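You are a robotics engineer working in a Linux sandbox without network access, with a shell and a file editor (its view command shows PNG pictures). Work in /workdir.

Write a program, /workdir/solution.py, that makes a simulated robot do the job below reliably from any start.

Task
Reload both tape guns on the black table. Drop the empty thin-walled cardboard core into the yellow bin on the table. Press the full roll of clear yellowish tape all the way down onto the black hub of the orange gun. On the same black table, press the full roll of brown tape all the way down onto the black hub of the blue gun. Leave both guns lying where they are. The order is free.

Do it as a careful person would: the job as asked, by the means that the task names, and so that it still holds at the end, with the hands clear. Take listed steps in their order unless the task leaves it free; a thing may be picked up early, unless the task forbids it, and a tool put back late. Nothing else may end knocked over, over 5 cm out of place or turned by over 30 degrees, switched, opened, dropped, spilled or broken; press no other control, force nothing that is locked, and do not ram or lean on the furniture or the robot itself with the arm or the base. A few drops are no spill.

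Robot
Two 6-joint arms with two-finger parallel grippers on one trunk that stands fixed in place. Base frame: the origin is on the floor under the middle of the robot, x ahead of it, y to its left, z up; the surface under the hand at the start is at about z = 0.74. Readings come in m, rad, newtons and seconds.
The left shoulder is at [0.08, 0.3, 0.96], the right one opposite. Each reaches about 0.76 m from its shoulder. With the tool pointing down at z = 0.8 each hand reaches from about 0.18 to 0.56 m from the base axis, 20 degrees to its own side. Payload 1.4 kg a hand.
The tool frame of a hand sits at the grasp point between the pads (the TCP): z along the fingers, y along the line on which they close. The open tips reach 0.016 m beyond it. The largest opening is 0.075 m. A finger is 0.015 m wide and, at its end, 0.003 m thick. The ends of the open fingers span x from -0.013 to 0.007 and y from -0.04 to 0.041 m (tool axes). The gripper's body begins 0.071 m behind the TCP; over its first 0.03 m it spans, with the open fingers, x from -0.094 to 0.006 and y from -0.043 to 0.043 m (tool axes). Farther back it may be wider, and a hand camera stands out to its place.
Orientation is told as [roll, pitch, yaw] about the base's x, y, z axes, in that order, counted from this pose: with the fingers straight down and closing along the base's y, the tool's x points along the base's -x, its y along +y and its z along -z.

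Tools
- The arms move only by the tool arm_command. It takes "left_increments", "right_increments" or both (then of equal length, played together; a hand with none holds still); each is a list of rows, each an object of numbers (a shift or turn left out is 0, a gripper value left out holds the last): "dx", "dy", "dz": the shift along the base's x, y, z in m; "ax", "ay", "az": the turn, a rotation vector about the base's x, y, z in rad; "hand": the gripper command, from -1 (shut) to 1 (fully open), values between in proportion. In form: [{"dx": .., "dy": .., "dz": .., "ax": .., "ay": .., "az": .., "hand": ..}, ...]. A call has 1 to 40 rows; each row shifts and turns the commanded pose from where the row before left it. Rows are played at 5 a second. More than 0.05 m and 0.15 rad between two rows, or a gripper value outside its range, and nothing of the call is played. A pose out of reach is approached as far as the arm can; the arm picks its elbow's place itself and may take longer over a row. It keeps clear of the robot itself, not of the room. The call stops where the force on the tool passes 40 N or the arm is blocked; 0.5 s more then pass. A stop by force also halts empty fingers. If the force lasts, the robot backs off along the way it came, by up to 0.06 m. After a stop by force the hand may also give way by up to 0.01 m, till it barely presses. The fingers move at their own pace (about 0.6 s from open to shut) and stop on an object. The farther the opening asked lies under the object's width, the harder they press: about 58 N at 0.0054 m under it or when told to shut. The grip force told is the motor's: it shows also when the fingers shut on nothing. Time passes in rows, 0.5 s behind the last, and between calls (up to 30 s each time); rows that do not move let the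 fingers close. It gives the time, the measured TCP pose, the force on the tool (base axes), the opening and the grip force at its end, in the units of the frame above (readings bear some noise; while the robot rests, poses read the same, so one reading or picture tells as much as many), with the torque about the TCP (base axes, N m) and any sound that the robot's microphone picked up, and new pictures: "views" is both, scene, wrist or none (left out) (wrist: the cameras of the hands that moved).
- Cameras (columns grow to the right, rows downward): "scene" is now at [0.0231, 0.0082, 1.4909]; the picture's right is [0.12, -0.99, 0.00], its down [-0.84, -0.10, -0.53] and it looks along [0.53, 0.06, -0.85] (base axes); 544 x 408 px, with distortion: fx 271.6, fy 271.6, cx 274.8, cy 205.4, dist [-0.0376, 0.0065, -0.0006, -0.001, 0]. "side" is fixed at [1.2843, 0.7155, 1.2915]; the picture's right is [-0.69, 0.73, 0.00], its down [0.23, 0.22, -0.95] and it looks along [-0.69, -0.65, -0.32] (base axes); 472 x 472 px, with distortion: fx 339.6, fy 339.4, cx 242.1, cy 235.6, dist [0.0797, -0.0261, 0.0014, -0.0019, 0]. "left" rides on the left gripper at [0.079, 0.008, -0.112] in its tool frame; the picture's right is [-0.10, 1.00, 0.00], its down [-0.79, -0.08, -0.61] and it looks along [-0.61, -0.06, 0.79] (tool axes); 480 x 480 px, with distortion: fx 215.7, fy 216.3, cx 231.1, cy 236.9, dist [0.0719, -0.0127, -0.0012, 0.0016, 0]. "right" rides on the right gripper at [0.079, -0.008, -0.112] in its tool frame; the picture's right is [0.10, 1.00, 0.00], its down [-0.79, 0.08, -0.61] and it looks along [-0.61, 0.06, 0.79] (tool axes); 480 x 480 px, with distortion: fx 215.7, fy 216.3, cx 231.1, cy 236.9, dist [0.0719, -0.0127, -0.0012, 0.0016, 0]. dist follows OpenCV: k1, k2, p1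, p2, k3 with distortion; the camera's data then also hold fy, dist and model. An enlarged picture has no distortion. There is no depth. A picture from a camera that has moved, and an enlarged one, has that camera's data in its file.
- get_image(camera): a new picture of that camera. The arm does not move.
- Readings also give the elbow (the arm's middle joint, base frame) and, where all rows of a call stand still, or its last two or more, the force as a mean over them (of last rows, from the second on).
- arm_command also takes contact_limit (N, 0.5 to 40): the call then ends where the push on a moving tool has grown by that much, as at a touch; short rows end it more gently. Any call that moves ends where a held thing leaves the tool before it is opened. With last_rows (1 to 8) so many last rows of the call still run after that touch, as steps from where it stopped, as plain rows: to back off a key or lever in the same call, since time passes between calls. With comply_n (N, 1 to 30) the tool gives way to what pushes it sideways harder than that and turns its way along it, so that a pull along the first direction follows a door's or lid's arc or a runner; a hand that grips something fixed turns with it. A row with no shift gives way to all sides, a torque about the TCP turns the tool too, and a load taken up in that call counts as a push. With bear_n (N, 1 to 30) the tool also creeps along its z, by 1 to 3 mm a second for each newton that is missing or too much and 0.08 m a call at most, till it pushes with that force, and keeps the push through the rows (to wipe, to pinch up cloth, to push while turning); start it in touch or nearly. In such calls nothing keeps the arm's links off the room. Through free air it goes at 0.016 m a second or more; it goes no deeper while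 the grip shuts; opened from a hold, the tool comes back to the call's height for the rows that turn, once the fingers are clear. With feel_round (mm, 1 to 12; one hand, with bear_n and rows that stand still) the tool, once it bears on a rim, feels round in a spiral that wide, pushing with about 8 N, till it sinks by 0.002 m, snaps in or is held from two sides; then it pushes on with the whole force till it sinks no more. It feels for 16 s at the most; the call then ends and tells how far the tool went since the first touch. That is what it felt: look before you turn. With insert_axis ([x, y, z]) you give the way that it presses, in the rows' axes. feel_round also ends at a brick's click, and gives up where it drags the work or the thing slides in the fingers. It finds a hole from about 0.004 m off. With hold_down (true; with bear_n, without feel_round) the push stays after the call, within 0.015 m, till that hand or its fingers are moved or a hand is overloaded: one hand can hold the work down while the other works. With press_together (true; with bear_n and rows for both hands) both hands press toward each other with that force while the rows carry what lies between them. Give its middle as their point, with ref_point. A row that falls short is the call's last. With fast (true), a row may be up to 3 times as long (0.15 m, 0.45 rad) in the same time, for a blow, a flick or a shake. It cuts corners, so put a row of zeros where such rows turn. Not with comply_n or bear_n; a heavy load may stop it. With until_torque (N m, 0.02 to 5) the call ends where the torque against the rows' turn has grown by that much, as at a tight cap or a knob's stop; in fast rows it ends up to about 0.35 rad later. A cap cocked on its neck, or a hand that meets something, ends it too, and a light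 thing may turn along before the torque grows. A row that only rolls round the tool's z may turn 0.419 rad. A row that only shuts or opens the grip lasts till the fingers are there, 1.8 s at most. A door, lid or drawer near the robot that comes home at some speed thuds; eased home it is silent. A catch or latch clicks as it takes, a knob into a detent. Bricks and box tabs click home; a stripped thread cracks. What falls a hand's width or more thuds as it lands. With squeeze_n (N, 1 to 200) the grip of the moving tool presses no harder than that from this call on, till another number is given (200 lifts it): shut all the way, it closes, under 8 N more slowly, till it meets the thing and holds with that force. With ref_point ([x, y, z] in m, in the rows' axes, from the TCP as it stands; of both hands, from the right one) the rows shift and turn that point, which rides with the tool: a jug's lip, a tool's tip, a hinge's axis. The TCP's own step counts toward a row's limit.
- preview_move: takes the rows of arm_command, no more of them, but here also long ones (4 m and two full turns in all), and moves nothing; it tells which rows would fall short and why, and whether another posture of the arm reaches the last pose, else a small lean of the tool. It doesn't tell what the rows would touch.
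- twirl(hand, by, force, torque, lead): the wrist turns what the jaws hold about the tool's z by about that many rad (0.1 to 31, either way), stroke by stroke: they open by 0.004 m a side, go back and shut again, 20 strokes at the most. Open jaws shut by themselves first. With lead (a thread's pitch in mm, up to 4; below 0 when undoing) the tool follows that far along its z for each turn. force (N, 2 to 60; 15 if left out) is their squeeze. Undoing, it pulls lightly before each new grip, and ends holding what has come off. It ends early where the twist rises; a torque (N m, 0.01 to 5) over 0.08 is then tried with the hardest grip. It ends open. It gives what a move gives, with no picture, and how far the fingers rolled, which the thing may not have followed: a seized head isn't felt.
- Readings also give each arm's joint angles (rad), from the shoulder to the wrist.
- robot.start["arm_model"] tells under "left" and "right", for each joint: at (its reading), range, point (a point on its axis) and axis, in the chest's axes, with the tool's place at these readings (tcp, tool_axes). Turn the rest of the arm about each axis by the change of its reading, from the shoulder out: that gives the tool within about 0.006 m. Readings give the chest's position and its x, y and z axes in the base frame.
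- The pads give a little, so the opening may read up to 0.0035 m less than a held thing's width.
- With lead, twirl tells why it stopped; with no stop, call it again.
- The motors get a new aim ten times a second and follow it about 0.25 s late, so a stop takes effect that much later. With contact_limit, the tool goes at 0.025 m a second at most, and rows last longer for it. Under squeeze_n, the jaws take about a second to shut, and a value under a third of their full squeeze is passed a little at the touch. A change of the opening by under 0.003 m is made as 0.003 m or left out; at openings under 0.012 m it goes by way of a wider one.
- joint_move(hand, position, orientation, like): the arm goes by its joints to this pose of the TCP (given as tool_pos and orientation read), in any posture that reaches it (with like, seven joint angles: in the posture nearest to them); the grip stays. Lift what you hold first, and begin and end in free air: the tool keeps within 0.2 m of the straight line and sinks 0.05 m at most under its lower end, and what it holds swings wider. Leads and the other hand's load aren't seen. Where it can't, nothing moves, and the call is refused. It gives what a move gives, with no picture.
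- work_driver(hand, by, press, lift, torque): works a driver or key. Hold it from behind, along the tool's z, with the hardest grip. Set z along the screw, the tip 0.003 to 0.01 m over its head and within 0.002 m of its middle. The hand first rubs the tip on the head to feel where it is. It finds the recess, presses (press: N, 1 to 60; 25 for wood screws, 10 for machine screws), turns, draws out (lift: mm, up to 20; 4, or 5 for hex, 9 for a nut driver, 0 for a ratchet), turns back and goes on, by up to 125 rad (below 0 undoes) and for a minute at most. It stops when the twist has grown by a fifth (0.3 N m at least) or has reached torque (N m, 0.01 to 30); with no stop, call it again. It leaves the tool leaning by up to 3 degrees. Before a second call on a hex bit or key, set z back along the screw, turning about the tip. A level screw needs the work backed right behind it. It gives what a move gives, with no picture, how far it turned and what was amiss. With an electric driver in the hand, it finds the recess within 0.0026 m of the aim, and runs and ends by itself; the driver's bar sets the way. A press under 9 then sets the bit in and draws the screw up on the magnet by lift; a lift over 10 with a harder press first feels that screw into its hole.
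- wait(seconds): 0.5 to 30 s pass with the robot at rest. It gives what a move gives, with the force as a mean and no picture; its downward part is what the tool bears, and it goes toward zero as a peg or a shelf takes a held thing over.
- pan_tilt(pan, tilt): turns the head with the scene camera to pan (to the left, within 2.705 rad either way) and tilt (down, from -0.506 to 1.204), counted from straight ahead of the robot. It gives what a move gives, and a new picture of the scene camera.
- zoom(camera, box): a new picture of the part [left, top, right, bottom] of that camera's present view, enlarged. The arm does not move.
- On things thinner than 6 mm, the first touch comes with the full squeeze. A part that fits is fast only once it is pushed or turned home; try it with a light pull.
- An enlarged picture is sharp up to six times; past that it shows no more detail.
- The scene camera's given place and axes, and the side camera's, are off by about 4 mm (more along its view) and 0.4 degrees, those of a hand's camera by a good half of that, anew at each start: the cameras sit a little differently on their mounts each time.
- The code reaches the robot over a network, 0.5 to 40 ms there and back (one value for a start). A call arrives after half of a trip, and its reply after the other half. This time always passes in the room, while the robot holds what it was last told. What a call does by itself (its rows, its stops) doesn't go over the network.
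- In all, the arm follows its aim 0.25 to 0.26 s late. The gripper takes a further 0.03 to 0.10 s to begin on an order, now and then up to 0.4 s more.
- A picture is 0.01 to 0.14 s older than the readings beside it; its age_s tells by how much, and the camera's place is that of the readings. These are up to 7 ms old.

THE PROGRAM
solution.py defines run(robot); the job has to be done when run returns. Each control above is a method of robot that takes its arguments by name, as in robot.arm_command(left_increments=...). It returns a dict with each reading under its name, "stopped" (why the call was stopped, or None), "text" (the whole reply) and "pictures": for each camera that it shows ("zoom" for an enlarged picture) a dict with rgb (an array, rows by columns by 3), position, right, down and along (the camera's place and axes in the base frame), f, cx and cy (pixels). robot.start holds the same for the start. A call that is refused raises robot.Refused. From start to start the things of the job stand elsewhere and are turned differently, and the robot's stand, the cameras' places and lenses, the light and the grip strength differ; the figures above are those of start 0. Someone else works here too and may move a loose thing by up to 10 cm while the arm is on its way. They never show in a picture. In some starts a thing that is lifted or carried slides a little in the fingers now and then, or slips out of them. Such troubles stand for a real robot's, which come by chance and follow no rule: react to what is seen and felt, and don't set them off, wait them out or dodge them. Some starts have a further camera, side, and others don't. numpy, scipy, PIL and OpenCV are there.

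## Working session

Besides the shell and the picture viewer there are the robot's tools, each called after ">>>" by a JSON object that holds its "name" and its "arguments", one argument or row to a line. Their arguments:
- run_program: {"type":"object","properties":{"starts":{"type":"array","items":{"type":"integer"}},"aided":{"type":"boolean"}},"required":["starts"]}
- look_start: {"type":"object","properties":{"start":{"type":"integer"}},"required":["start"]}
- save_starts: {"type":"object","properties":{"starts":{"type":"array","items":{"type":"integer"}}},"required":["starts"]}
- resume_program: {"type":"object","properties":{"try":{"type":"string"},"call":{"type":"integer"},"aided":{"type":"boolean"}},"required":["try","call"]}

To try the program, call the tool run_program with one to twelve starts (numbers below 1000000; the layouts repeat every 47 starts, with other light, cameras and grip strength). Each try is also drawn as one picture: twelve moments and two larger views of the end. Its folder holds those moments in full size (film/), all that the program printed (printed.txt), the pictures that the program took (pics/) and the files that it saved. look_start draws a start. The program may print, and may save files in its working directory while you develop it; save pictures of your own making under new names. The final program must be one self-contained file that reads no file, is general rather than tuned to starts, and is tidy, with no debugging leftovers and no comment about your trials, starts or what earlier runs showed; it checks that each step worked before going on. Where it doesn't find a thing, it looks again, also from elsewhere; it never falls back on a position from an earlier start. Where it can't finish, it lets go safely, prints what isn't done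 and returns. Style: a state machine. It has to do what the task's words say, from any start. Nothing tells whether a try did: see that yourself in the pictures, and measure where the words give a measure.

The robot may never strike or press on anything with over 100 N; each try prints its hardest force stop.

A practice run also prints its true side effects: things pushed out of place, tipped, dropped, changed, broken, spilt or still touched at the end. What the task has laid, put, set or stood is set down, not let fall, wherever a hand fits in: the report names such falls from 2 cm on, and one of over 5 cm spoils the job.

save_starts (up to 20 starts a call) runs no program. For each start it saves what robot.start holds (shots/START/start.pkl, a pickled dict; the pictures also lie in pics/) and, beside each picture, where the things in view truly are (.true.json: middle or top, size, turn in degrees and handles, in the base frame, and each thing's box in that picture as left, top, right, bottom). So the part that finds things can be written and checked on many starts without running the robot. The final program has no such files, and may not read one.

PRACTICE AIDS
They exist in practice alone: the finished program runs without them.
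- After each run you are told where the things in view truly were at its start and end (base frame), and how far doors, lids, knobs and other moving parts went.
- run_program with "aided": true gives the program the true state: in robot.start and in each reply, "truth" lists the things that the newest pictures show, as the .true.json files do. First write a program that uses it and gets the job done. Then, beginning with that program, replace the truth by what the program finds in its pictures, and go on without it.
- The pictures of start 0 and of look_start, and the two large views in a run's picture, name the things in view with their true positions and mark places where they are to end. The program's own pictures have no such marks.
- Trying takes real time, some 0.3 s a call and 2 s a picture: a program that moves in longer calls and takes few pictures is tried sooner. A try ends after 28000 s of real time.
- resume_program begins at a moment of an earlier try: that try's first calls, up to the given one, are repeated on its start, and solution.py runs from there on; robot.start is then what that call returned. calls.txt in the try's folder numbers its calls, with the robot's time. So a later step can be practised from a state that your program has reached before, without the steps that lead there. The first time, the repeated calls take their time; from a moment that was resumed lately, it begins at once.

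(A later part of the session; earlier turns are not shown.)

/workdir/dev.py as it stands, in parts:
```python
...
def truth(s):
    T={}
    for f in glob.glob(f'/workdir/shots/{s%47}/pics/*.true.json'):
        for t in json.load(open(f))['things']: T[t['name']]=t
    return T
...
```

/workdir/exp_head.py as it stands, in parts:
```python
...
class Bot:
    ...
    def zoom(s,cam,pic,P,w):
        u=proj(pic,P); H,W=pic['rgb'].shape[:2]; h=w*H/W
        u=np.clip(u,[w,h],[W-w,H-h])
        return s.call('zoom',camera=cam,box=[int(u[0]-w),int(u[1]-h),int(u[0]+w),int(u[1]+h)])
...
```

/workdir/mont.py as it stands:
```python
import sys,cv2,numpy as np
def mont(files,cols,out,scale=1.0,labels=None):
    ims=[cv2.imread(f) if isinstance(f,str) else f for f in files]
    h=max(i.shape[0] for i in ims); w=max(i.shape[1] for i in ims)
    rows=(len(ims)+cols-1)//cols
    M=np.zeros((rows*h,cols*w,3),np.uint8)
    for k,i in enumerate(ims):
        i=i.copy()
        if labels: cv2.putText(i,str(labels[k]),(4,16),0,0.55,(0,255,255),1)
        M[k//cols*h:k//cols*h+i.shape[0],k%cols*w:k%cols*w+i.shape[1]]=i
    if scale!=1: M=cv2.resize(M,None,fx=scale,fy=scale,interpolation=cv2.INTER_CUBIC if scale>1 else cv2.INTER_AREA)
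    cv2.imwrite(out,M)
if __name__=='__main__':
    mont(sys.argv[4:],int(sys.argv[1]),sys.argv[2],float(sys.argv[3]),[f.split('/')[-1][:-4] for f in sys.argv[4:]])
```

>>> {"name": "run_program", "arguments": {
  "starts": [47,48,49,51,54,58,61,65,73,74,84,88],
  "aided": true
}}

```text
start 47: the program ran to its end; ended at 5 s after 8 calls; force stops 0; side effects: none; picture: runs/008_start47/film.png
truly, at the start (base frame, m): empty tape core middle [0.326, -0.071, 0.776], turned 119.0 degrees; parts bin middle [0.828, -0.247, 0.802], turned 33.0 degrees; clear tape roll middle [0.357, -0.237, 0.776], turned -28.0 degrees; orange tape gun hub top [0.447, 0.022, 0.746], turned -90.0 degrees; brown tape stock roll middle [0.294, 0.394, 0.776], turned 152.0 degrees; blue tape gun hub top [0.51, 0.27, 0.747], turned -90.0 degrees; blue gun brake knob middle [0.51, 0.27, 0.823], turned to 0.0 degrees (shut 0.0, open 180.0); blue gun hub middle [0.51, 0.27, 0.777], turned to -0.1 degrees (shut 0.0, open 360.0); blue gun hub spring middle [0.528, 0.301, 0.778], slid to -0.0 (shut 0.0, open 0.004); blue gun wiper middle [0.509, 0.152, 0.782], turned to -0.0 degrees (shut -20.0, open 50.0); orange gun wiper middle [0.446, -0.096, 0.782], turned to 0.0 degrees (shut -20.0, open 50.0); blue gun roller middle [0.574, 0.172, 0.782], turned to 1.9 degrees (shut 0.0, open 360.0); blue gun tape guide middle [0.601, 0.19, 0.786], turned to -0.2 degrees (shut 0.0, open 38.0); blue tape gun middle [0.6, 0.232, 0.782], turned -90.0 degrees; orange gun roller middle [0.511, -0.076, 0.782], turned to -0.0 degrees (shut 0.0, open 360.0); orange gun hub spring middle [0.465, 0.053, 0.778], slid to -0.0 (shut 0.0, open 0.004)
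truly, at the end (base frame, m): empty tape core middle [0.326, -0.071, 0.776], turned 119.0 degrees; parts bin middle [0.828, -0.247, 0.802], turned 33.0 degrees; clear tape roll middle [0.357, -0.237, 0.776], turned -28.0 degrees; orange tape gun hub top [0.447, 0.022, 0.746], turned -90.0 degrees; brown tape stock roll middle [0.294, 0.394, 0.776], turned 152.0 degrees; blue tape gun hub top [0.51, 0.27, 0.747], turned -90.0 degrees
truly, parts that move: blue gun brake knob turns from 0 (shut) to 180 (open) degrees: 0 at the start, 0 to 0 on the way, 0 at the end; blue gun hub turns from 0 (shut) to 360 (open) degrees: -0.1 at the start, -0.1 to -0.1 on the way, -0.1 at the end; blue gun hub spring slides from 0 (shut) to 4 (open) mm: -0 at the start, -0 to -0 on the way, -0 at the end; blue gun wiper turns from -20 (shut) to 50 (open) degrees: -0 at the start, -0 to -0 on the way, -0 at the end; orange gun wiper turns from -20 (shut) to 50 (open) degrees: 0 at the start, 0 to 0 on the way, 0 at the end; blue gun roller turns from 0 (shut) to 360 (open) degrees: 1.9 at the start, 1.9 to 1.9 on the way, 1.9 at the end; blue gun tape guide turns from 0 (shut) to 38 (open) degrees: -0.2 at the start, -0.2 to -0.2 on the way, -0.2 at the end; orange gun roller turns from 0 (shut) to 360 (open) degrees: -0 at the start, -0 to -0 on the way, -0 at the end

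start 48: the program ran to its end; ended at 5 s after 8 calls; force stops 0; side effects: none; picture: runs/008_start48/film.png
truly, at the start (base frame, m): empty tape core middle [0.279, -0.319, 0.776], turned -147.0 degrees; parts bin middle [0.704, -0.351, 0.802], turned -30.0 degrees; clear tape roll middle [0.425, -0.373, 0.776], turned -82.0 degrees; orange tape gun hub top [0.497, -0.078, 0.746], turned -90.0 degrees; brown tape stock roll middle [0.319, 0.35, 0.776], turned 164.0 degrees; blue tape gun hub top [0.56, 0.17, 0.747], turned -90.0 degrees; clear tape end middle [0.414, -0.317, 0.776], turned to 0.0 degrees (shut 0.0, open 140.0); orange gun wiper middle [0.496, -0.196, 0.782], turned to 0.0 degrees (shut -20.0, open 50.0); blue gun brake knob middle [0.56, 0.17, 0.823], turned to 0.0 degrees (shut 0.0, open 180.0); orange gun roller middle [0.561, -0.176, 0.782], turned to -0.0 degrees (shut 0.0, open 360.0); blue gun hub spring middle [0.578, 0.201, 0.778], slid to -0.0 (shut 0.0, open 0.004); blue gun hub middle [0.56, 0.17, 0.777], turned to -0.1 degrees (shut 0.0, open 360.0); orange gun brake knob middle [0.497, -0.078, 0.823], turned to 0.0 degrees (shut 0.0, open 180.0); orange gun tape guide middle [0.588, -0.158, 0.786], turned to -0.2 degrees (shut 0.0, open 38.0); orange gun hub middle [0.497, -0.079, 0.777], turned to -0.0 degrees (shut 0.0, open 360.0); orange gun hub spring middle [0.515, -0.047, 0.778], slid to -0.0 (shut 0.0, open 0.004)
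truly, at the end (base frame, m): empty tape core middle [0.279, -0.319, 0.776], turned -147.0 degrees; parts bin middle [0.704, -0.351, 0.802], turned -30.0 degrees; clear tape roll middle [0.425, -0.373, 0.776], turned -82.0 degrees; orange tape gun hub top [0.497, -0.078, 0.746], turned -90.0 degrees; brown tape stock roll middle [0.319, 0.35, 0.776], turned 164.0 degrees; blue tape gun hub top [0.56, 0.17, 0.747], turned -90.0 degrees
truly, parts that move: clear tape end turns from 0 (shut) to 140 (open) degrees: 0 at the start, 0 to 0 on the way, 0 at the end; orange gun wiper turns from -20 (shut) to 50 (open) degrees: 0 at the start, 0 to 0 on the way, 0 at the end; blue gun brake knob turns from 0 (shut) to 180 (open) degrees: 0 at the start, 0 to 0 on the way, 0 at the end; orange gun roller turns from 0 (shut) to 360 (open) degrees: -0 at the start, -0 to -0 on the way, -0 at the end; blue gun hub spring slides from 0 (shut) to 4 (open) mm: -0 at the start, -0 to -0 on the way, -0 at the end; blue gun hub turns from 0 (shut) to 360 (open) degrees: -0.1 at the start, -0.1 to -0.1 on the way, -0.1 at the end; orange gun brake knob turns from 0 (shut) to 180 (open) degrees: 0 at the start, 0 to 0 on the way, 0 at the end; orange gun tape guide turns from 0 (shut) to 38 (open) degrees: -0.2 at the start, -0.2 to -0.2 on the way, -0.2 at the end

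start 49: the program ran to its end; ended at 5 s after 8 calls; force stops 0; side effects: none; picture: runs/008_start49/film.png
truly, at the start (base frame, m): empty tape core middle [0.285, -0.122, 0.776], turned -115.0 degrees; parts bin middle [0.804, -0.381, 0.802], turned 108.0 degrees; clear tape roll middle [0.541, -0.312, 0.776], turned -131.0 degrees; orange tape gun hub top [0.447, -0.078, 0.746], turned -90.0 degrees; brown tape stock roll middle [0.391, 0.465, 0.776], turned 111.0 degrees; blue tape gun hub top [0.51, 0.17, 0.747], turned -90.0 degrees; orange gun wiper middle [0.446, -0.196, 0.782], turned to 0.0 degrees (shut -20.0, open 50.0); first clear tape length middle [0.512, -0.362, 0.776], turned to -0.0 degrees (shut 0.0, open 140.0); blue gun brake knob middle [0.51, 0.17, 0.823], turned to 0.0 degrees (shut 0.0, open 180.0); orange gun roller middle [0.511, -0.176, 0.782], turned to -0.0 degrees (shut 0.0, open 360.0); blue gun hub spring middle [0.528, 0.201, 0.778], slid to -0.0 (shut 0.0, open 0.004); blue gun hub middle [0.51, 0.17, 0.777], turned to -0.1 degrees (shut 0.0, open 360.0); orange gun tape guide middle [0.538, -0.158, 0.786], turned to -0.2 degrees (shut 0.0, open 38.0); orange gun brake knob middle [0.447, -0.078, 0.823], turned to 0.0 degrees (shut 0.0, open 180.0); orange gun hub middle [0.447, -0.079, 0.777], turned to -0.0 degrees (shut 0.0, open 360.0); orange gun hub spring middle [0.465, -0.047, 0.778], slid to -0.0 (shut 0.0, open 0.004)
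truly, at the end (base frame, m): empty tape core middle [0.285, -0.122, 0.776], turned -115.0 degrees; parts bin middle [0.804, -0.381, 0.802], turned 108.0 degrees; clear tape roll middle [0.541, -0.312, 0.776], turned -131.0 degrees; orange tape gun hub top [0.447, -0.078, 0.746], turned -90.0 degrees; brown tape stock roll middle [0.391, 0.465, 0.776], turned 111.0 degrees; blue tape gun hub top [0.51, 0.17, 0.747], turned -90.0 degrees
truly, parts that move: orange gun wiper turns from -20 (shut) to 50 (open) degrees: 0 at the start, 0 to 0 on the way, 0 at the end; first clear tape length turns from 0 (shut) to 140 (open) degrees: -0 at the start, -0 to -0 on the way, -0 at the end; blue gun brake knob turns from 0 (shut) to 180 (open) degrees: 0 at the start, 0 to 0 on the way, 0 at the end; orange gun roller turns from 0 (shut) to 360 (open) degrees: -0 at the start, -0 to -0 on the way, -0 at the end; blue gun hub spring slides from 0 (shut) to 4 (open) mm: -0 at the start, -0 to -0 on the way, -0 at the end; blue gun hub turns from 0 (shut) to 360 (open) degrees: -0.1 at the start, -0.1 to -0.1 on the way, -0.1 at the end; orange gun tape guide turns from 0 (shut) to 38 (open) degrees: -0.2 at the start, -0.2 to -0.2 on the way, -0.2 at the end; orange gun brake knob turns from 0 (shut) to 180 (open) degrees: 0 at the start, 0 to 0 on the way, 0 at the end

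start 51: the program ran to its end; ended at 5 s after 8 calls; force stops 0; side effects: none; picture: runs/008_start51/film.png
truly, at the start (base frame, m): empty tape core middle [0.315, -0.359, 0.776], turned -73.0 degrees; parts bin middle [0.795, -0.394, 0.802], turned 170.0 degrees; clear tape roll middle [0.621, -0.437, 0.776], turned -99.0 degrees; orange tape gun hub top [0.497, -0.128, 0.746], turned -90.0 degrees; brown tape stock roll middle [0.398, 0.29, 0.776], turned -11.0 degrees; blue tape gun hub top [0.56, 0.12, 0.747], turned -90.0 degrees; orange gun wiper middle [0.496, -0.246, 0.782], turned to 0.0 degrees (shut -20.0, open 50.0); orange gun roller middle [0.561, -0.226, 0.782], turned to -0.0 degrees (shut 0.0, open 360.0); orange gun brake knob middle [0.497, -0.128, 0.823], turned to 0.0 degrees (shut 0.0, open 180.0); orange gun hub middle [0.497, -0.129, 0.777], turned to -0.0 degrees (shut 0.0, open 360.0); orange gun tape guide middle [0.588, -0.208, 0.786], turned to -0.2 degrees (shut 0.0, open 38.0); blue gun brake knob middle [0.56, 0.12, 0.823], turned to 0.0 degrees (shut 0.0, open 180.0); orange gun hub spring middle [0.515, -0.097, 0.778], slid to -0.0 (shut 0.0, open 0.004); blue gun hub middle [0.56, 0.12, 0.777], turned to -0.1 degrees (shut 0.0, open 360.0); orange tape gun middle [0.587, -0.166, 0.782], turned -90.0 degrees; first clear tape length middle [0.623, -0.494, 0.776], turned to -0.0 degrees (shut 0.0, open 140.0)
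truly, at the end (base frame, m): empty tape core middle [0.315, -0.359, 0.776], turned -73.0 degrees; parts bin middle [0.795, -0.394, 0.802], turned 170.0 degrees; clear tape roll middle [0.621, -0.437, 0.776], turned -99.0 degrees; orange tape gun hub top [0.497, -0.128, 0.746], turned -90.0 degrees; brown tape stock roll middle [0.398, 0.29, 0.776], turned -11.0 degrees; blue tape gun hub top [0.56, 0.12, 0.747], turned -90.0 degrees
truly, parts that move: orange gun wiper turns from -20 (shut) to 50 (open) degrees: 0 at the start, 0 to 0 on the way, 0 at the end; orange gun roller turns from 0 (shut) to 360 (open) degrees: -0 at the start, -0 to -0 on the way, -0 at the end; orange gun brake knob turns from 0 (shut) to 180 (open) degrees: 0 at the start, 0 to 0 on the way, 0 at the end; orange gun hub turns from 0 (shut) to 360 (open) degrees: -0 at the start, -0 to -0 on the way, -0 at the end; orange gun tape guide turns from 0 (shut) to 38 (open) degrees: -0.2 at the start, -0.2 to -0.2 on the way, -0.2 at the end; blue gun brake knob turns from 0 (shut) to 180 (open) degrees: 0 at the start, 0 to 0 on the way, 0 at the end; orange gun hub spring slides from 0 (shut) to 4 (open) mm: -0 at the start, -0 to -0 on the way, -0 at the end; blue gun hub turns from 0 (shut) to 360 (open) degrees: -0.1 at the start, -0.1 to -0.1 on the way, -0.1 at the end

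start 54: the program ran to its end; ended at 5 s after 8 calls; force stops 0; side effects: none; picture: runs/008_start54/film.png
truly, at the start (base frame, m): empty tape core middle [0.234, -0.182, 0.776], turned -155.0 degrees; parts bin middle [0.65, -0.41, 0.802], turned 38.0 degrees; clear tape roll middle [0.359, -0.452, 0.776], turned 50.0 degrees; orange tape gun hub top [0.447, -0.128, 0.746], turned -90.0 degrees; brown tape stock roll middle [0.511, 0.346, 0.776], turned 132.0 degrees; blue tape gun hub top [0.51, 0.12, 0.747], turned -90.0 degrees; orange gun wiper middle [0.446, -0.246, 0.782], turned to 0.0 degrees (shut -20.0, open 50.0); second clear tape length middle [0.367, -0.395, 0.776], turned to -0.0 degrees (shut 0.0, open 140.0); first clear tape length middle [0.388, -0.402, 0.776], turned to -0.0 degrees (shut 0.0, open 140.0); third clear tape length middle [0.346, -0.396, 0.776], turned to 0.0 degrees (shut 0.0, open 140.0); fourth clear tape length middle [0.326, -0.405, 0.776], turned to 0.0 degrees (shut 0.0, open 140.0); orange gun roller middle [0.511, -0.226, 0.782], turned to -0.0 degrees (shut 0.0, open 360.0); fifth clear tape length middle [0.311, -0.42, 0.776], turned to -0.0 degrees (shut 0.0, open 140.0); orange gun brake knob middle [0.447, -0.128, 0.823], turned to 0.0 degrees (shut 0.0, open 180.0); orange gun tape guide middle [0.538, -0.208, 0.786], turned to -0.2 degrees (shut 0.0, open 38.0); sixth clear tape length middle [0.303, -0.44, 0.776], turned to 0.0 degrees (shut 0.0, open 140.0)
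truly, at the end (base frame, m): empty tape core middle [0.234, -0.182, 0.776], turned -155.0 degrees; parts bin middle [0.65, -0.41, 0.802], turned 38.0 degrees; clear tape roll middle [0.359, -0.452, 0.776], turned 50.0 degrees; orange tape gun hub top [0.447, -0.128, 0.746], turned -90.0 degrees; brown tape stock roll middle [0.511, 0.346, 0.776], turned 132.0 degrees; blue tape gun hub top [0.51, 0.12, 0.747], turned -90.0 degrees; eighth clear tape length middle [0.31, -0.481, 0.776], turned to 0.0 degrees (shut 0.0, open 140.0); seventh clear tape length middle [0.302, -0.461, 0.776], turned to 0.0 degrees (shut 0.0, open 140.0); clear tape end middle [0.324, -0.497, 0.776], turned to 0.0 degrees (shut 0.0, open 140.0); sixth clear tape length middle [0.303, -0.44, 0.776], turned to 0.0 degrees (shut 0.0, open 140.0); fifth clear tape length middle [0.311, -0.42, 0.776], turned to -0.0 degrees (shut 0.0, open 140.0); fourth clear tape length middle [0.326, -0.405, 0.776], turned to 0.0 degrees (shut 0.0, open 140.0)
truly, parts that move: orange gun wiper turns from -20 (shut) to 50 (open) degrees: 0 at the start, 0 to 0 on the way, 0 at the end; second clear tape length turns from 0 (shut) to 140 (open) degrees: -0 at the start, -0 to -0 on the way, -0 at the end; first clear tape length turns from 0 (shut) to 140 (open) degrees: -0 at the start, -0 to -0 on the way, -0 at the end; third clear tape length turns from 0 (shut) to 140 (open) degrees: 0 at the start, 0 to 0 on the way, 0 at the end; fourth clear tape length turns from 0 (shut) to 140 (open) degrees: 0 at the start, 0 to 0 on the way, 0 at the end; orange gun roller turns from 0 (shut) to 360 (open) degrees: -0 at the start, -0 to -0 on the way, -0 at the end; fifth clear tape length turns from 0 (shut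) to 140 (open) degrees: -0 at the start, -0 to -0 on the way, -0 at the end; orange gun brake knob turns from 0 (shut) to 180 (open) degrees: 0 at the start, 0 to 0 on the way, 0 at the end

start 58: the program ran to its end; ended at 5 s after 8 calls; force stops 0; side effects: none; picture: runs/008_start58/film.png
truly, at the start (base frame, m): empty tape core middle [0.34, -0.213, 0.776], turned -38.0 degrees; parts bin middle [0.558, -0.705, 0.802], turned -87.0 degrees; clear tape roll middle [0.243, -0.364, 0.776], turned 5.0 degrees; orange tape gun hub top [0.473, -0.23, 0.746], turned -135.0 degrees; brown tape stock roll middle [0.672, 0.178, 0.776], turned 43.0 degrees; blue tape gun hub top [0.693, -0.099, 0.747], turned -135.0 degrees; orange gun wiper middle [0.389, -0.313, 0.782], turned to 0.0 degrees (shut -20.0, open 50.0); orange gun brake knob middle [0.473, -0.23, 0.823], turned to 0.0 degrees (shut 0.0, open 180.0); orange gun roller middle [0.449, -0.344, 0.782], turned to -0.0 degrees (shut 0.0, open 360.0); orange gun tape guide middle [0.481, -0.351, 0.786], turned to -0.2 degrees (shut 0.0, open 38.0); orange gun hub middle [0.472, -0.23, 0.777], turned to -0.0 degrees (shut 0.0, open 360.0); first clear tape length middle [0.298, -0.349, 0.776], turned to -0.0 degrees (shut 0.0, open 140.0); second clear tape length middle [0.288, -0.329, 0.776], turned to -0.0 degrees (shut 0.0, open 140.0); orange gun hub spring middle [0.507, -0.221, 0.778], slid to -0.0 (shut 0.0, open 0.004); orange tape gun middle [0.51, -0.32, 0.782], turned -135.0 degrees; blue gun wiper middle [0.608, -0.182, 0.782], turned to -0.0 degrees (shut -20.0, open 50.0)
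truly, at the end (base frame, m): empty tape core middle [0.34, -0.213, 0.776], turned -38.0 degrees; parts bin middle [0.558, -0.705, 0.802], turned -87.0 degrees; clear tape roll middle [0.243, -0.364, 0.776], turned 5.0 degrees; orange tape gun hub top [0.473, -0.23, 0.746], turned -135.0 degrees; brown tape stock roll middle [0.672, 0.178, 0.776], turned 43.0 degrees; blue tape gun hub top [0.693, -0.099, 0.747], turned -135.0 degrees; fifth clear tape length middle [0.231, -0.308, 0.776], turned to -0.0 degrees (shut 0.0, open 140.0); second clear tape length middle [0.288, -0.329, 0.776], turned to -0.0 degrees (shut 0.0, open 140.0); orange gun wiper middle [0.389, -0.313, 0.782], turned to 0.0 degrees (shut -20.0, open 50.0)
truly, parts that move: orange gun wiper turns from -20 (shut) to 50 (open) degrees: 0 at the start, 0 to 0 on the way, 0 at the end; orange gun brake knob turns from 0 (shut) to 180 (open) degrees: 0 at the start, 0 to 0 on the way, 0 at the end; orange gun roller turns from 0 (shut) to 360 (open) degrees: -0 at the start, -0 to -0 on the way, -0 at the end; orange gun tape guide turns from 0 (shut) to 38 (open) degrees: -0.2 at the start, -0.2 to -0.2 on the way, -0.2 at the end; orange gun hub turns from 0 (shut) to 360 (open) degrees: -0 at the start, -0 to -0 on the way, -0 at the end; first clear tape length turns from 0 (shut) to 140 (open) degrees: -0 at the start, -0 to -0 on the way, -0 at the end; second clear tape length turns from 0 (shut) to 140 (open) degrees: -0 at the start, -0 to -0 on the way, -0 at the end; orange gun hub spring slides from 0 (shut) to 4 (open) mm: -0 at the start, -0 to -0 on the way, -0 at the end

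start 61: the program ran to its end; ended at 5 s after 8 calls; force stops 0; side effects: none; picture: runs/008_start61/film.png
truly, at the start (base frame, m): empty tape core middle [0.223, -0.12, 0.776], turned 60.0 degrees; parts bin middle [0.588, -0.674, 0.802], turned -68.0 degrees; clear tape roll middle [0.234, -0.517, 0.776], turned 79.0 degrees; orange tape gun hub top [0.473, -0.23, 0.746], turned -135.0 degrees; brown tape stock roll middle [0.639, 0.024, 0.776], turned -10.0 degrees; blue tape gun hub top [0.693, -0.099, 0.747], turned -135.0 degrees; orange gun wiper middle [0.389, -0.313, 0.782], turned to 0.0 degrees (shut -20.0, open 50.0); orange gun brake knob middle [0.473, -0.23, 0.823], turned to 0.0 degrees (shut 0.0, open 180.0); orange gun roller middle [0.449, -0.344, 0.782], turned to -0.0 degrees (shut 0.0, open 360.0); orange gun tape guide middle [0.481, -0.351, 0.786], turned to -0.2 degrees (shut 0.0, open 38.0); orange gun hub middle [0.472, -0.23, 0.777], turned to -0.0 degrees (shut 0.0, open 360.0); orange gun hub spring middle [0.507, -0.221, 0.778], slid to -0.0 (shut 0.0, open 0.004); orange tape gun middle [0.51, -0.32, 0.782], turned -135.0 degrees; blue gun wiper middle [0.608, -0.182, 0.782], turned to -0.0 degrees (shut -20.0, open 50.0); blue gun roller middle [0.669, -0.214, 0.782], turned to 1.9 degrees (shut 0.0, open 360.0); blue gun tape guide middle [0.701, -0.22, 0.786], turned to -0.2 degrees (shut 0.0, open 38.0)
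truly, at the end (base frame, m): empty tape core middle [0.223, -0.12, 0.776], turned 60.0 degrees; parts bin middle [0.588, -0.674, 0.802], turned -68.0 degrees; clear tape roll middle [0.234, -0.517, 0.776], turned 79.0 degrees; orange tape gun hub top [0.473, -0.23, 0.746], turned -135.0 degrees; brown tape stock roll middle [0.639, 0.024, 0.776], turned -10.0 degrees; blue tape gun hub top [0.693, -0.099, 0.747], turned -135.0 degrees; sixth clear tape length middle [0.179, -0.534, 0.776], turned to 0.0 degrees (shut 0.0, open 140.0); fifth clear tape length middle [0.177, -0.513, 0.776], turned to -0.0 degrees (shut 0.0, open 140.0); seventh clear tape length middle [0.189, -0.553, 0.776], turned to 0.0 degrees (shut 0.0, open 140.0); fourth clear tape length middle [0.182, -0.492, 0.776], turned to 0.0 degrees (shut 0.0, open 140.0); third clear tape length middle [0.195, -0.475, 0.776], turned to 0.0 degrees (shut 0.0, open 140.0); second clear tape length middle [0.213, -0.463, 0.776], turned to -0.0 degrees (shut 0.0, open 140.0); orange gun wiper middle [0.389, -0.313, 0.782], turned to 0.0 degrees (shut -20.0, open 50.0)
truly, parts that move: orange gun wiper turns from -20 (shut) to 50 (open) degrees: 0 at the start, 0 to 0 on the way, 0 at the end; orange gun brake knob turns from 0 (shut) to 180 (open) degrees: 0 at the start, 0 to 0 on the way, 0 at the end; orange gun roller turns from 0 (shut) to 360 (open) degrees: -0 at the start, -0 to -0 on the way, -0 at the end; orange gun tape guide turns from 0 (shut) to 38 (open) degrees: -0.2 at the start, -0.2 to -0.2 on the way, -0.2 at the end; orange gun hub turns from 0 (shut) to 360 (open) degrees: -0 at the start, -0 to -0 on the way, -0 at the end; orange gun hub spring slides from 0 (shut) to 4 (open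) mm: -0 at the start, -0 to -0 on the way, -0 at the end; blue gun wiper turns from -20 (shut) to 50 (open) degrees: -0 at the start, -0 to -0 on the way, -0 at the end; blue gun roller turns from 0 (shut) to 360 (open) degrees: 1.9 at the start, 1.9 to 1.9 on the way, 1.9 at the end

start 65: the program ran to its end; ended at 5 s after 8 calls; force stops 0; side effects: none; picture: runs/008_start65/film.png
truly, at the start (base frame, m): empty tape core middle [0.295, -0.296, 0.776], turned -129.0 degrees; parts bin middle [0.751, -0.482, 0.802], turned 165.0 degrees; clear tape roll middle [0.498, -0.492, 0.776], turned 5.0 degrees; orange tape gun hub top [0.497, -0.128, 0.746], turned -90.0 degrees; brown tape stock roll middle [0.355, 0.187, 0.776], turned 177.0 degrees; blue tape gun hub top [0.56, 0.12, 0.747], turned -90.0 degrees; orange gun wiper middle [0.496, -0.246, 0.782], turned to 0.0 degrees (shut -20.0, open 50.0); sixth clear tape length middle [0.466, -0.444, 0.776], turned to 0.0 degrees (shut 0.0, open 140.0); fifth clear tape length middle [0.486, -0.436, 0.776], turned to -0.0 degrees (shut 0.0, open 140.0); seventh clear tape length middle [0.451, -0.459, 0.776], turned to 0.0 degrees (shut 0.0, open 140.0); fourth clear tape length middle [0.507, -0.435, 0.776], turned to 0.0 degrees (shut 0.0, open 140.0); orange gun roller middle [0.561, -0.226, 0.782], turned to -0.0 degrees (shut 0.0, open 360.0); orange gun brake knob middle [0.497, -0.128, 0.823], turned to 0.0 degrees (shut 0.0, open 180.0); eighth clear tape length middle [0.442, -0.479, 0.776], turned to 0.0 degrees (shut 0.0, open 140.0); third clear tape length middle [0.527, -0.443, 0.776], turned to 0.0 degrees (shut 0.0, open 140.0); orange gun hub middle [0.497, -0.129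, 0.777], turned to -0.0 degrees (shut 0.0, open 360.0)
truly, at the end (base frame, m): empty tape core middle [0.295, -0.296, 0.776], turned -129.0 degrees; parts bin middle [0.751, -0.482, 0.802], turned 165.0 degrees; clear tape roll middle [0.498, -0.492, 0.776], turned 5.0 degrees; orange tape gun hub top [0.497, -0.128, 0.746], turned -90.0 degrees; brown tape stock roll middle [0.355, 0.187, 0.776], turned 177.0 degrees; blue tape gun hub top [0.56, 0.12, 0.747], turned -90.0 degrees; clear tape end middle [0.441, -0.5, 0.776], turned to 0.0 degrees (shut 0.0, open 140.0)
truly, parts that move: orange gun wiper turns from -20 (shut) to 50 (open) degrees: 0 at the start, 0 to 0 on the way, 0 at the end; sixth clear tape length turns from 0 (shut) to 140 (open) degrees: 0 at the start, 0 to 0 on the way, 0 at the end; fifth clear tape length turns from 0 (shut) to 140 (open) degrees: -0 at the start, -0 to -0 on the way, -0 at the end; seventh clear tape length turns from 0 (shut) to 140 (open) degrees: 0 at the start, 0 to 0 on the way, 0 at the end; fourth clear tape length turns from 0 (shut) to 140 (open) degrees: 0 at the start, 0 to 0 on the way, 0 at the end; orange gun roller turns from 0 (shut) to 360 (open) degrees: -0 at the start, -0 to -0 on the way, -0 at the end; orange gun brake knob turns from 0 (shut) to 180 (open) degrees: 0 at the start, 0 to 0 on the way, 0 at the end; eighth clear tape length turns from 0 (shut) to 140 (open) degrees: 0 at the start, 0 to 0 on the way, 0 at the end

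start 73: the program ran to its end; ended at 5 s after 8 calls; force stops 0; side effects: none; picture: runs/008_start73/film.png
truly, at the start (base frame, m): empty tape core middle [0.348, -0.191, 0.776], turned -8.0 degrees; parts bin middle [0.679, -0.482, 0.802], turned 146.0 degrees; clear tape roll middle [0.347, -0.405, 0.776], turned -46.0 degrees; orange tape gun hub top [0.447, -0.128, 0.746], turned -90.0 degrees; brown tape stock roll middle [0.546, 0.272, 0.776], turned 33.0 degrees; blue tape gun hub top [0.51, 0.12, 0.747], turned -90.0 degrees; sixth clear tape length middle [0.364, -0.35, 0.776], turned to 0.0 degrees (shut 0.0, open 140.0); orange gun wiper middle [0.446, -0.246, 0.782], turned to 0.0 degrees (shut -20.0, open 50.0); seventh clear tape length middle [0.343, -0.348, 0.776], turned to 0.0 degrees (shut 0.0, open 140.0); eighth clear tape length middle [0.322, -0.353, 0.776], turned to 0.0 degrees (shut 0.0, open 140.0); clear tape end middle [0.305, -0.366, 0.776], turned to 0.0 degrees (shut 0.0, open 140.0); orange gun roller middle [0.511, -0.226, 0.782], turned to -0.0 degrees (shut 0.0, open 360.0); orange gun brake knob middle [0.447, -0.128, 0.823], turned to 0.0 degrees (shut 0.0, open 180.0); orange gun tape guide middle [0.538, -0.208, 0.786], turned to -0.2 degrees (shut 0.0, open 38.0); orange gun hub middle [0.447, -0.129, 0.777], turned to -0.0 degrees (shut 0.0, open 360.0); blue gun brake knob middle [0.51, 0.12, 0.823], turned to 0.0 degrees (shut 0.0, open 180.0)
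truly, at the end (base frame, m): empty tape core middle [0.348, -0.191, 0.776], turned -8.0 degrees; parts bin middle [0.679, -0.482, 0.802], turned 146.0 degrees; clear tape roll middle [0.347, -0.405, 0.776], turned -46.0 degrees; orange tape gun hub top [0.447, -0.128, 0.746], turned -90.0 degrees; brown tape stock roll middle [0.546, 0.272, 0.776], turned 33.0 degrees; blue tape gun hub top [0.51, 0.12, 0.747], turned -90.0 degrees
truly, parts that move: sixth clear tape length turns from 0 (shut) to 140 (open) degrees: 0 at the start, 0 to 0 on the way, 0 at the end; orange gun wiper turns from -20 (shut) to 50 (open) degrees: 0 at the start, 0 to 0 on the way, 0 at the end; seventh clear tape length turns from 0 (shut) to 140 (open) degrees: 0 at the start, 0 to 0 on the way, 0 at the end; eighth clear tape length turns from 0 (shut) to 140 (open) degrees: 0 at the start, 0 to 0 on the way, 0 at the end; clear tape end turns from 0 (shut) to 140 (open) degrees: 0 at the start, 0 to 0 on the way, 0 at the end; orange gun roller turns from 0 (shut) to 360 (open) degrees: -0 at the start, -0 to -0 on the way, -0 at the end; orange gun brake knob turns from 0 (shut) to 180 (open) degrees: 0 at the start, 0 to 0 on the way, 0 at the end; orange gun tape guide turns from 0 (shut) to 38 (open) degrees: -0.2 at the start, -0.2 to -0.2 on the way, -0.2 at the end

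start 74: the program ran to its end; ended at 5 s after 8 calls; force stops 0; side effects: none; picture: runs/008_start74/film.png
truly, at the start (base frame, m): empty tape core middle [0.222, -0.423, 0.776], turned 4.0 degrees; parts bin middle [0.731, -0.501, 0.802], turned 69.0 degrees; clear tape roll middle [0.402, -0.463, 0.776], turned -117.0 degrees; orange tape gun hub top [0.447, -0.178, 0.746], turned -90.0 degrees; brown tape stock roll middle [0.507, 0.339, 0.776], turned -141.0 degrees; blue tape gun hub top [0.51, 0.07, 0.747], turned -90.0 degrees; orange gun wiper middle [0.446, -0.296, 0.782], turned to 0.0 degrees (shut -20.0, open 50.0); orange gun brake knob middle [0.447, -0.178, 0.823], turned to 0.0 degrees (shut 0.0, open 180.0); orange gun roller middle [0.511, -0.276, 0.782], turned to -0.0 degrees (shut 0.0, open 360.0); clear tape end middle [0.425, -0.411, 0.776], turned to 0.0 degrees (shut 0.0, open 140.0); orange gun hub middle [0.447, -0.179, 0.777], turned to -0.0 degrees (shut 0.0, open 360.0); orange gun tape guide middle [0.538, -0.258, 0.786], turned to -0.2 degrees (shut 0.0, open 38.0); orange gun hub spring middle [0.465, -0.147, 0.778], slid to -0.0 (shut 0.0, open 0.004); orange tape gun middle [0.537, -0.216, 0.782], turned -90.0 degrees; fourth clear tape length middle [0.445, -0.501, 0.776], turned to 0.0 degrees (shut 0.0, open 140.0); third clear tape length middle [0.428, -0.514, 0.776], turned to 0.0 degrees (shut 0.0, open 140.0)
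truly, at the end (base frame, m): empty tape core middle [0.222, -0.423, 0.776], turned 4.0 degrees; parts bin middle [0.731, -0.501, 0.802], turned 69.0 degrees; clear tape roll middle [0.402, -0.463, 0.776], turned -117.0 degrees; orange tape gun hub top [0.447, -0.178, 0.746], turned -90.0 degrees; brown tape stock roll middle [0.507, 0.339, 0.776], turned -141.0 degrees; blue tape gun hub top [0.51, 0.07, 0.747], turned -90.0 degrees; first clear tape length middle [0.386, -0.518, 0.776], turned to -0.0 degrees (shut 0.0, open 140.0); second clear tape length middle [0.407, -0.52, 0.776], turned to -0.0 degrees (shut 0.0, open 140.0); third clear tape length middle [0.428, -0.514, 0.776], turned to 0.0 degrees (shut 0.0, open 140.0); fourth clear tape length middle [0.445, -0.501, 0.776], turned to 0.0 degrees (shut 0.0, open 140.0)
truly, parts that move: orange gun wiper turns from -20 (shut) to 50 (open) degrees: 0 at the start, 0 to 0 on the way, 0 at the end; orange gun brake knob turns from 0 (shut) to 180 (open) degrees: 0 at the start, 0 to 0 on the way, 0 at the end; orange gun roller turns from 0 (shut) to 360 (open) degrees: -0 at the start, -0 to -0 on the way, -0 at the end; clear tape end turns from 0 (shut) to 140 (open) degrees: 0 at the start, 0 to 0 on the way, 0 at the end; orange gun hub turns from 0 (shut) to 360 (open) degrees: -0 at the start, -0 to -0 on the way, -0 at the end; orange gun tape guide turns from 0 (shut) to 38 (open) degrees: -0.2 at the start, -0.2 to -0.2 on the way, -0.2 at the end; orange gun hub spring slides from 0 (shut) to 4 (open) mm: -0 at the start, -0 to -0 on the way, -0 at the end; fourth clear tape length turns from 0 (shut) to 140 (open) degrees: 0 at the start, 0 to 0 on the way, 0 at the end

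start 84: the program ran to its end; ended at 5 s after 8 calls; force stops 0; side effects: none; picture: runs/008_start84/film.png
truly, at the start (base frame, m): empty tape core middle [0.243, -0.171, 0.776], turned 135.0 degrees; parts bin middle [0.795, -0.307, 0.802], turned 58.0 degrees; clear tape roll middle [0.473, -0.281, 0.776], turned -63.0 degrees; orange tape gun hub top [0.447, 0.022, 0.746], turned -90.0 degrees; brown tape stock roll middle [0.51, 0.455, 0.776], turned -83.0 degrees; blue tape gun hub top [0.51, 0.27, 0.747], turned -90.0 degrees; blue gun brake knob middle [0.51, 0.27, 0.823], turned to 0.0 degrees (shut 0.0, open 180.0); blue gun hub middle [0.51, 0.27, 0.777], turned to -0.1 degrees (shut 0.0, open 360.0); seventh clear tape length middle [0.487, -0.225, 0.776], turned to 0.0 degrees (shut 0.0, open 140.0); blue gun hub spring middle [0.528, 0.301, 0.778], slid to -0.0 (shut 0.0, open 0.004); blue gun wiper middle [0.509, 0.152, 0.782], turned to -0.0 degrees (shut -20.0, open 50.0); orange gun wiper middle [0.446, -0.096, 0.782], turned to 0.0 degrees (shut -20.0, open 50.0); blue gun roller middle [0.574, 0.172, 0.782], turned to 1.9 degrees (shut 0.0, open 360.0); blue gun tape guide middle [0.601, 0.19, 0.786], turned to -0.2 degrees (shut 0.0, open 38.0); blue tape gun middle [0.6, 0.232, 0.782], turned -90.0 degrees; orange gun roller middle [0.511, -0.076, 0.782], turned to -0.0 degrees (shut 0.0, open 360.0)
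truly, at the end (base frame, m): empty tape core middle [0.243, -0.171, 0.776], turned 135.0 degrees; parts bin middle [0.795, -0.307, 0.802], turned 58.0 degrees; clear tape roll middle [0.473, -0.281, 0.776], turned -63.0 degrees; orange tape gun hub top [0.447, 0.022, 0.746], turned -90.0 degrees; brown tape stock roll middle [0.51, 0.455, 0.776], turned -83.0 degrees; blue tape gun hub top [0.51, 0.27, 0.747], turned -90.0 degrees
truly, parts that move: blue gun brake knob turns from 0 (shut) to 180 (open) degrees: 0 at the start, 0 to 0 on the way, 0 at the end; blue gun hub turns from 0 (shut) to 360 (open) degrees: -0.1 at the start, -0.1 to -0.1 on the way, -0.1 at the end; seventh clear tape length turns from 0 (shut) to 140 (open) degrees: 0 at the start, 0 to 0 on the way, 0 at the end; blue gun hub spring slides from 0 (shut) to 4 (open) mm: -0 at the start, -0 to -0 on the way, -0 at the end; blue gun wiper turns from -20 (shut) to 50 (open) degrees: -0 at the start, -0 to -0 on the way, -0 at the end; orange gun wiper turns from -20 (shut) to 50 (open) degrees: 0 at the start, 0 to 0 on the way, 0 at the end; blue gun roller turns from 0 (shut) to 360 (open) degrees: 1.9 at the start, 1.9 to 1.9 on the way, 1.9 at the end; blue gun tape guide turns from 0 (shut) to 38 (open) degrees: -0.2 at the start, -0.2 to -0.2 on the way, -0.2 at the end

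start 88: the program ran to its end; ended at 5 s after 8 calls; force stops 0; side effects: none; picture: runs/008_start88/film.png
truly, at the start (base frame, m): empty tape core middle [0.271, -0.105, 0.776], turned -107.0 degrees; parts bin middle [0.822, -0.262, 0.802], turned 5.0 degrees; clear tape roll middle [0.548, -0.199, 0.776], turned -53.0 degrees; orange tape gun hub top [0.447, 0.022, 0.746], turned -90.0 degrees; brown tape stock roll middle [0.326, 0.554, 0.776], turned -19.0 degrees; blue tape gun hub top [0.51, 0.27, 0.747], turned -90.0 degrees; blue gun brake knob middle [0.51, 0.27, 0.823], turned to 0.0 degrees (shut 0.0, open 180.0); blue gun hub middle [0.51, 0.27, 0.777], turned to -0.1 degrees (shut 0.0, open 360.0); blue gun hub spring middle [0.528, 0.301, 0.778], slid to -0.0 (shut 0.0, open 0.004); blue gun wiper middle [0.509, 0.152, 0.782], turned to -0.0 degrees (shut -20.0, open 50.0); orange gun wiper middle [0.446, -0.096, 0.782], turned to 0.0 degrees (shut -20.0, open 50.0); blue gun roller middle [0.574, 0.172, 0.782], turned to 1.9 degrees (shut 0.0, open 360.0); blue gun tape guide middle [0.601, 0.19, 0.786], turned to -0.2 degrees (shut 0.0, open 38.0); blue tape gun middle [0.6, 0.232, 0.782], turned -90.0 degrees; orange gun roller middle [0.511, -0.076, 0.782], turned to -0.0 degrees (shut 0.0, open 360.0); orange gun hub spring middle [0.465, 0.053, 0.778], slid to -0.0 (shut 0.0, open 0.004)
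truly, at the end (base frame, m): empty tape core middle [0.271, -0.105, 0.776], turned -107.0 degrees; parts bin middle [0.822, -0.262, 0.802], turned 5.0 degrees; clear tape roll middle [0.548, -0.199, 0.776], turned -53.0 degrees; orange tape gun hub top [0.447, 0.022, 0.746], turned -90.0 degrees; brown tape stock roll middle [0.326, 0.554, 0.776], turned -19.0 degrees; blue tape gun hub top [0.51, 0.27, 0.747], turned -90.0 degrees
truly, parts that move: blue gun brake knob turns from 0 (shut) to 180 (open) degrees: 0 at the start, 0 to 0 on the way, 0 at the end; blue gun hub turns from 0 (shut) to 360 (open) degrees: -0.1 at the start, -0.1 to -0.1 on the way, -0.1 at the end; blue gun hub spring slides from 0 (shut) to 4 (open) mm: -0 at the start, -0 to -0 on the way, -0 at the end; blue gun wiper turns from -20 (shut) to 50 (open) degrees: -0 at the start, -0 to -0 on the way, -0 at the end; orange gun wiper turns from -20 (shut) to 50 (open) degrees: 0 at the start, 0 to 0 on the way, 0 at the end; blue gun roller turns from 0 (shut) to 360 (open) degrees: 1.9 at the start, 1.9 to 1.9 on the way, 1.9 at the end; blue gun tape guide turns from 0 (shut) to 38 (open) degrees: -0.2 at the start, -0.2 to -0.2 on the way, -0.2 at the end; orange gun roller turns from 0 (shut) to 360 (open) degrees: -0 at the start, -0 to -0 on the way, -0 at the end
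```

```bash
cd /workdir
python3 -c "
from mont import *
import glob
R=sorted(glob.glob('runs/008_*'))
ims=[]
for r in R:
    z=sorted(glob.glob(r+'/pics/*zoom.png'))
    for k in (3,4): ims.append(cv2.imread(z[k])[95:295,172:372])
mont(ims,8,'v/b.png',1)
mont([sorted(glob.glob(r+'/pics/*scene.png'))[-1] for r in R[3:9]],3,'v/a.png',1)
"
```

```text
(no output)
```

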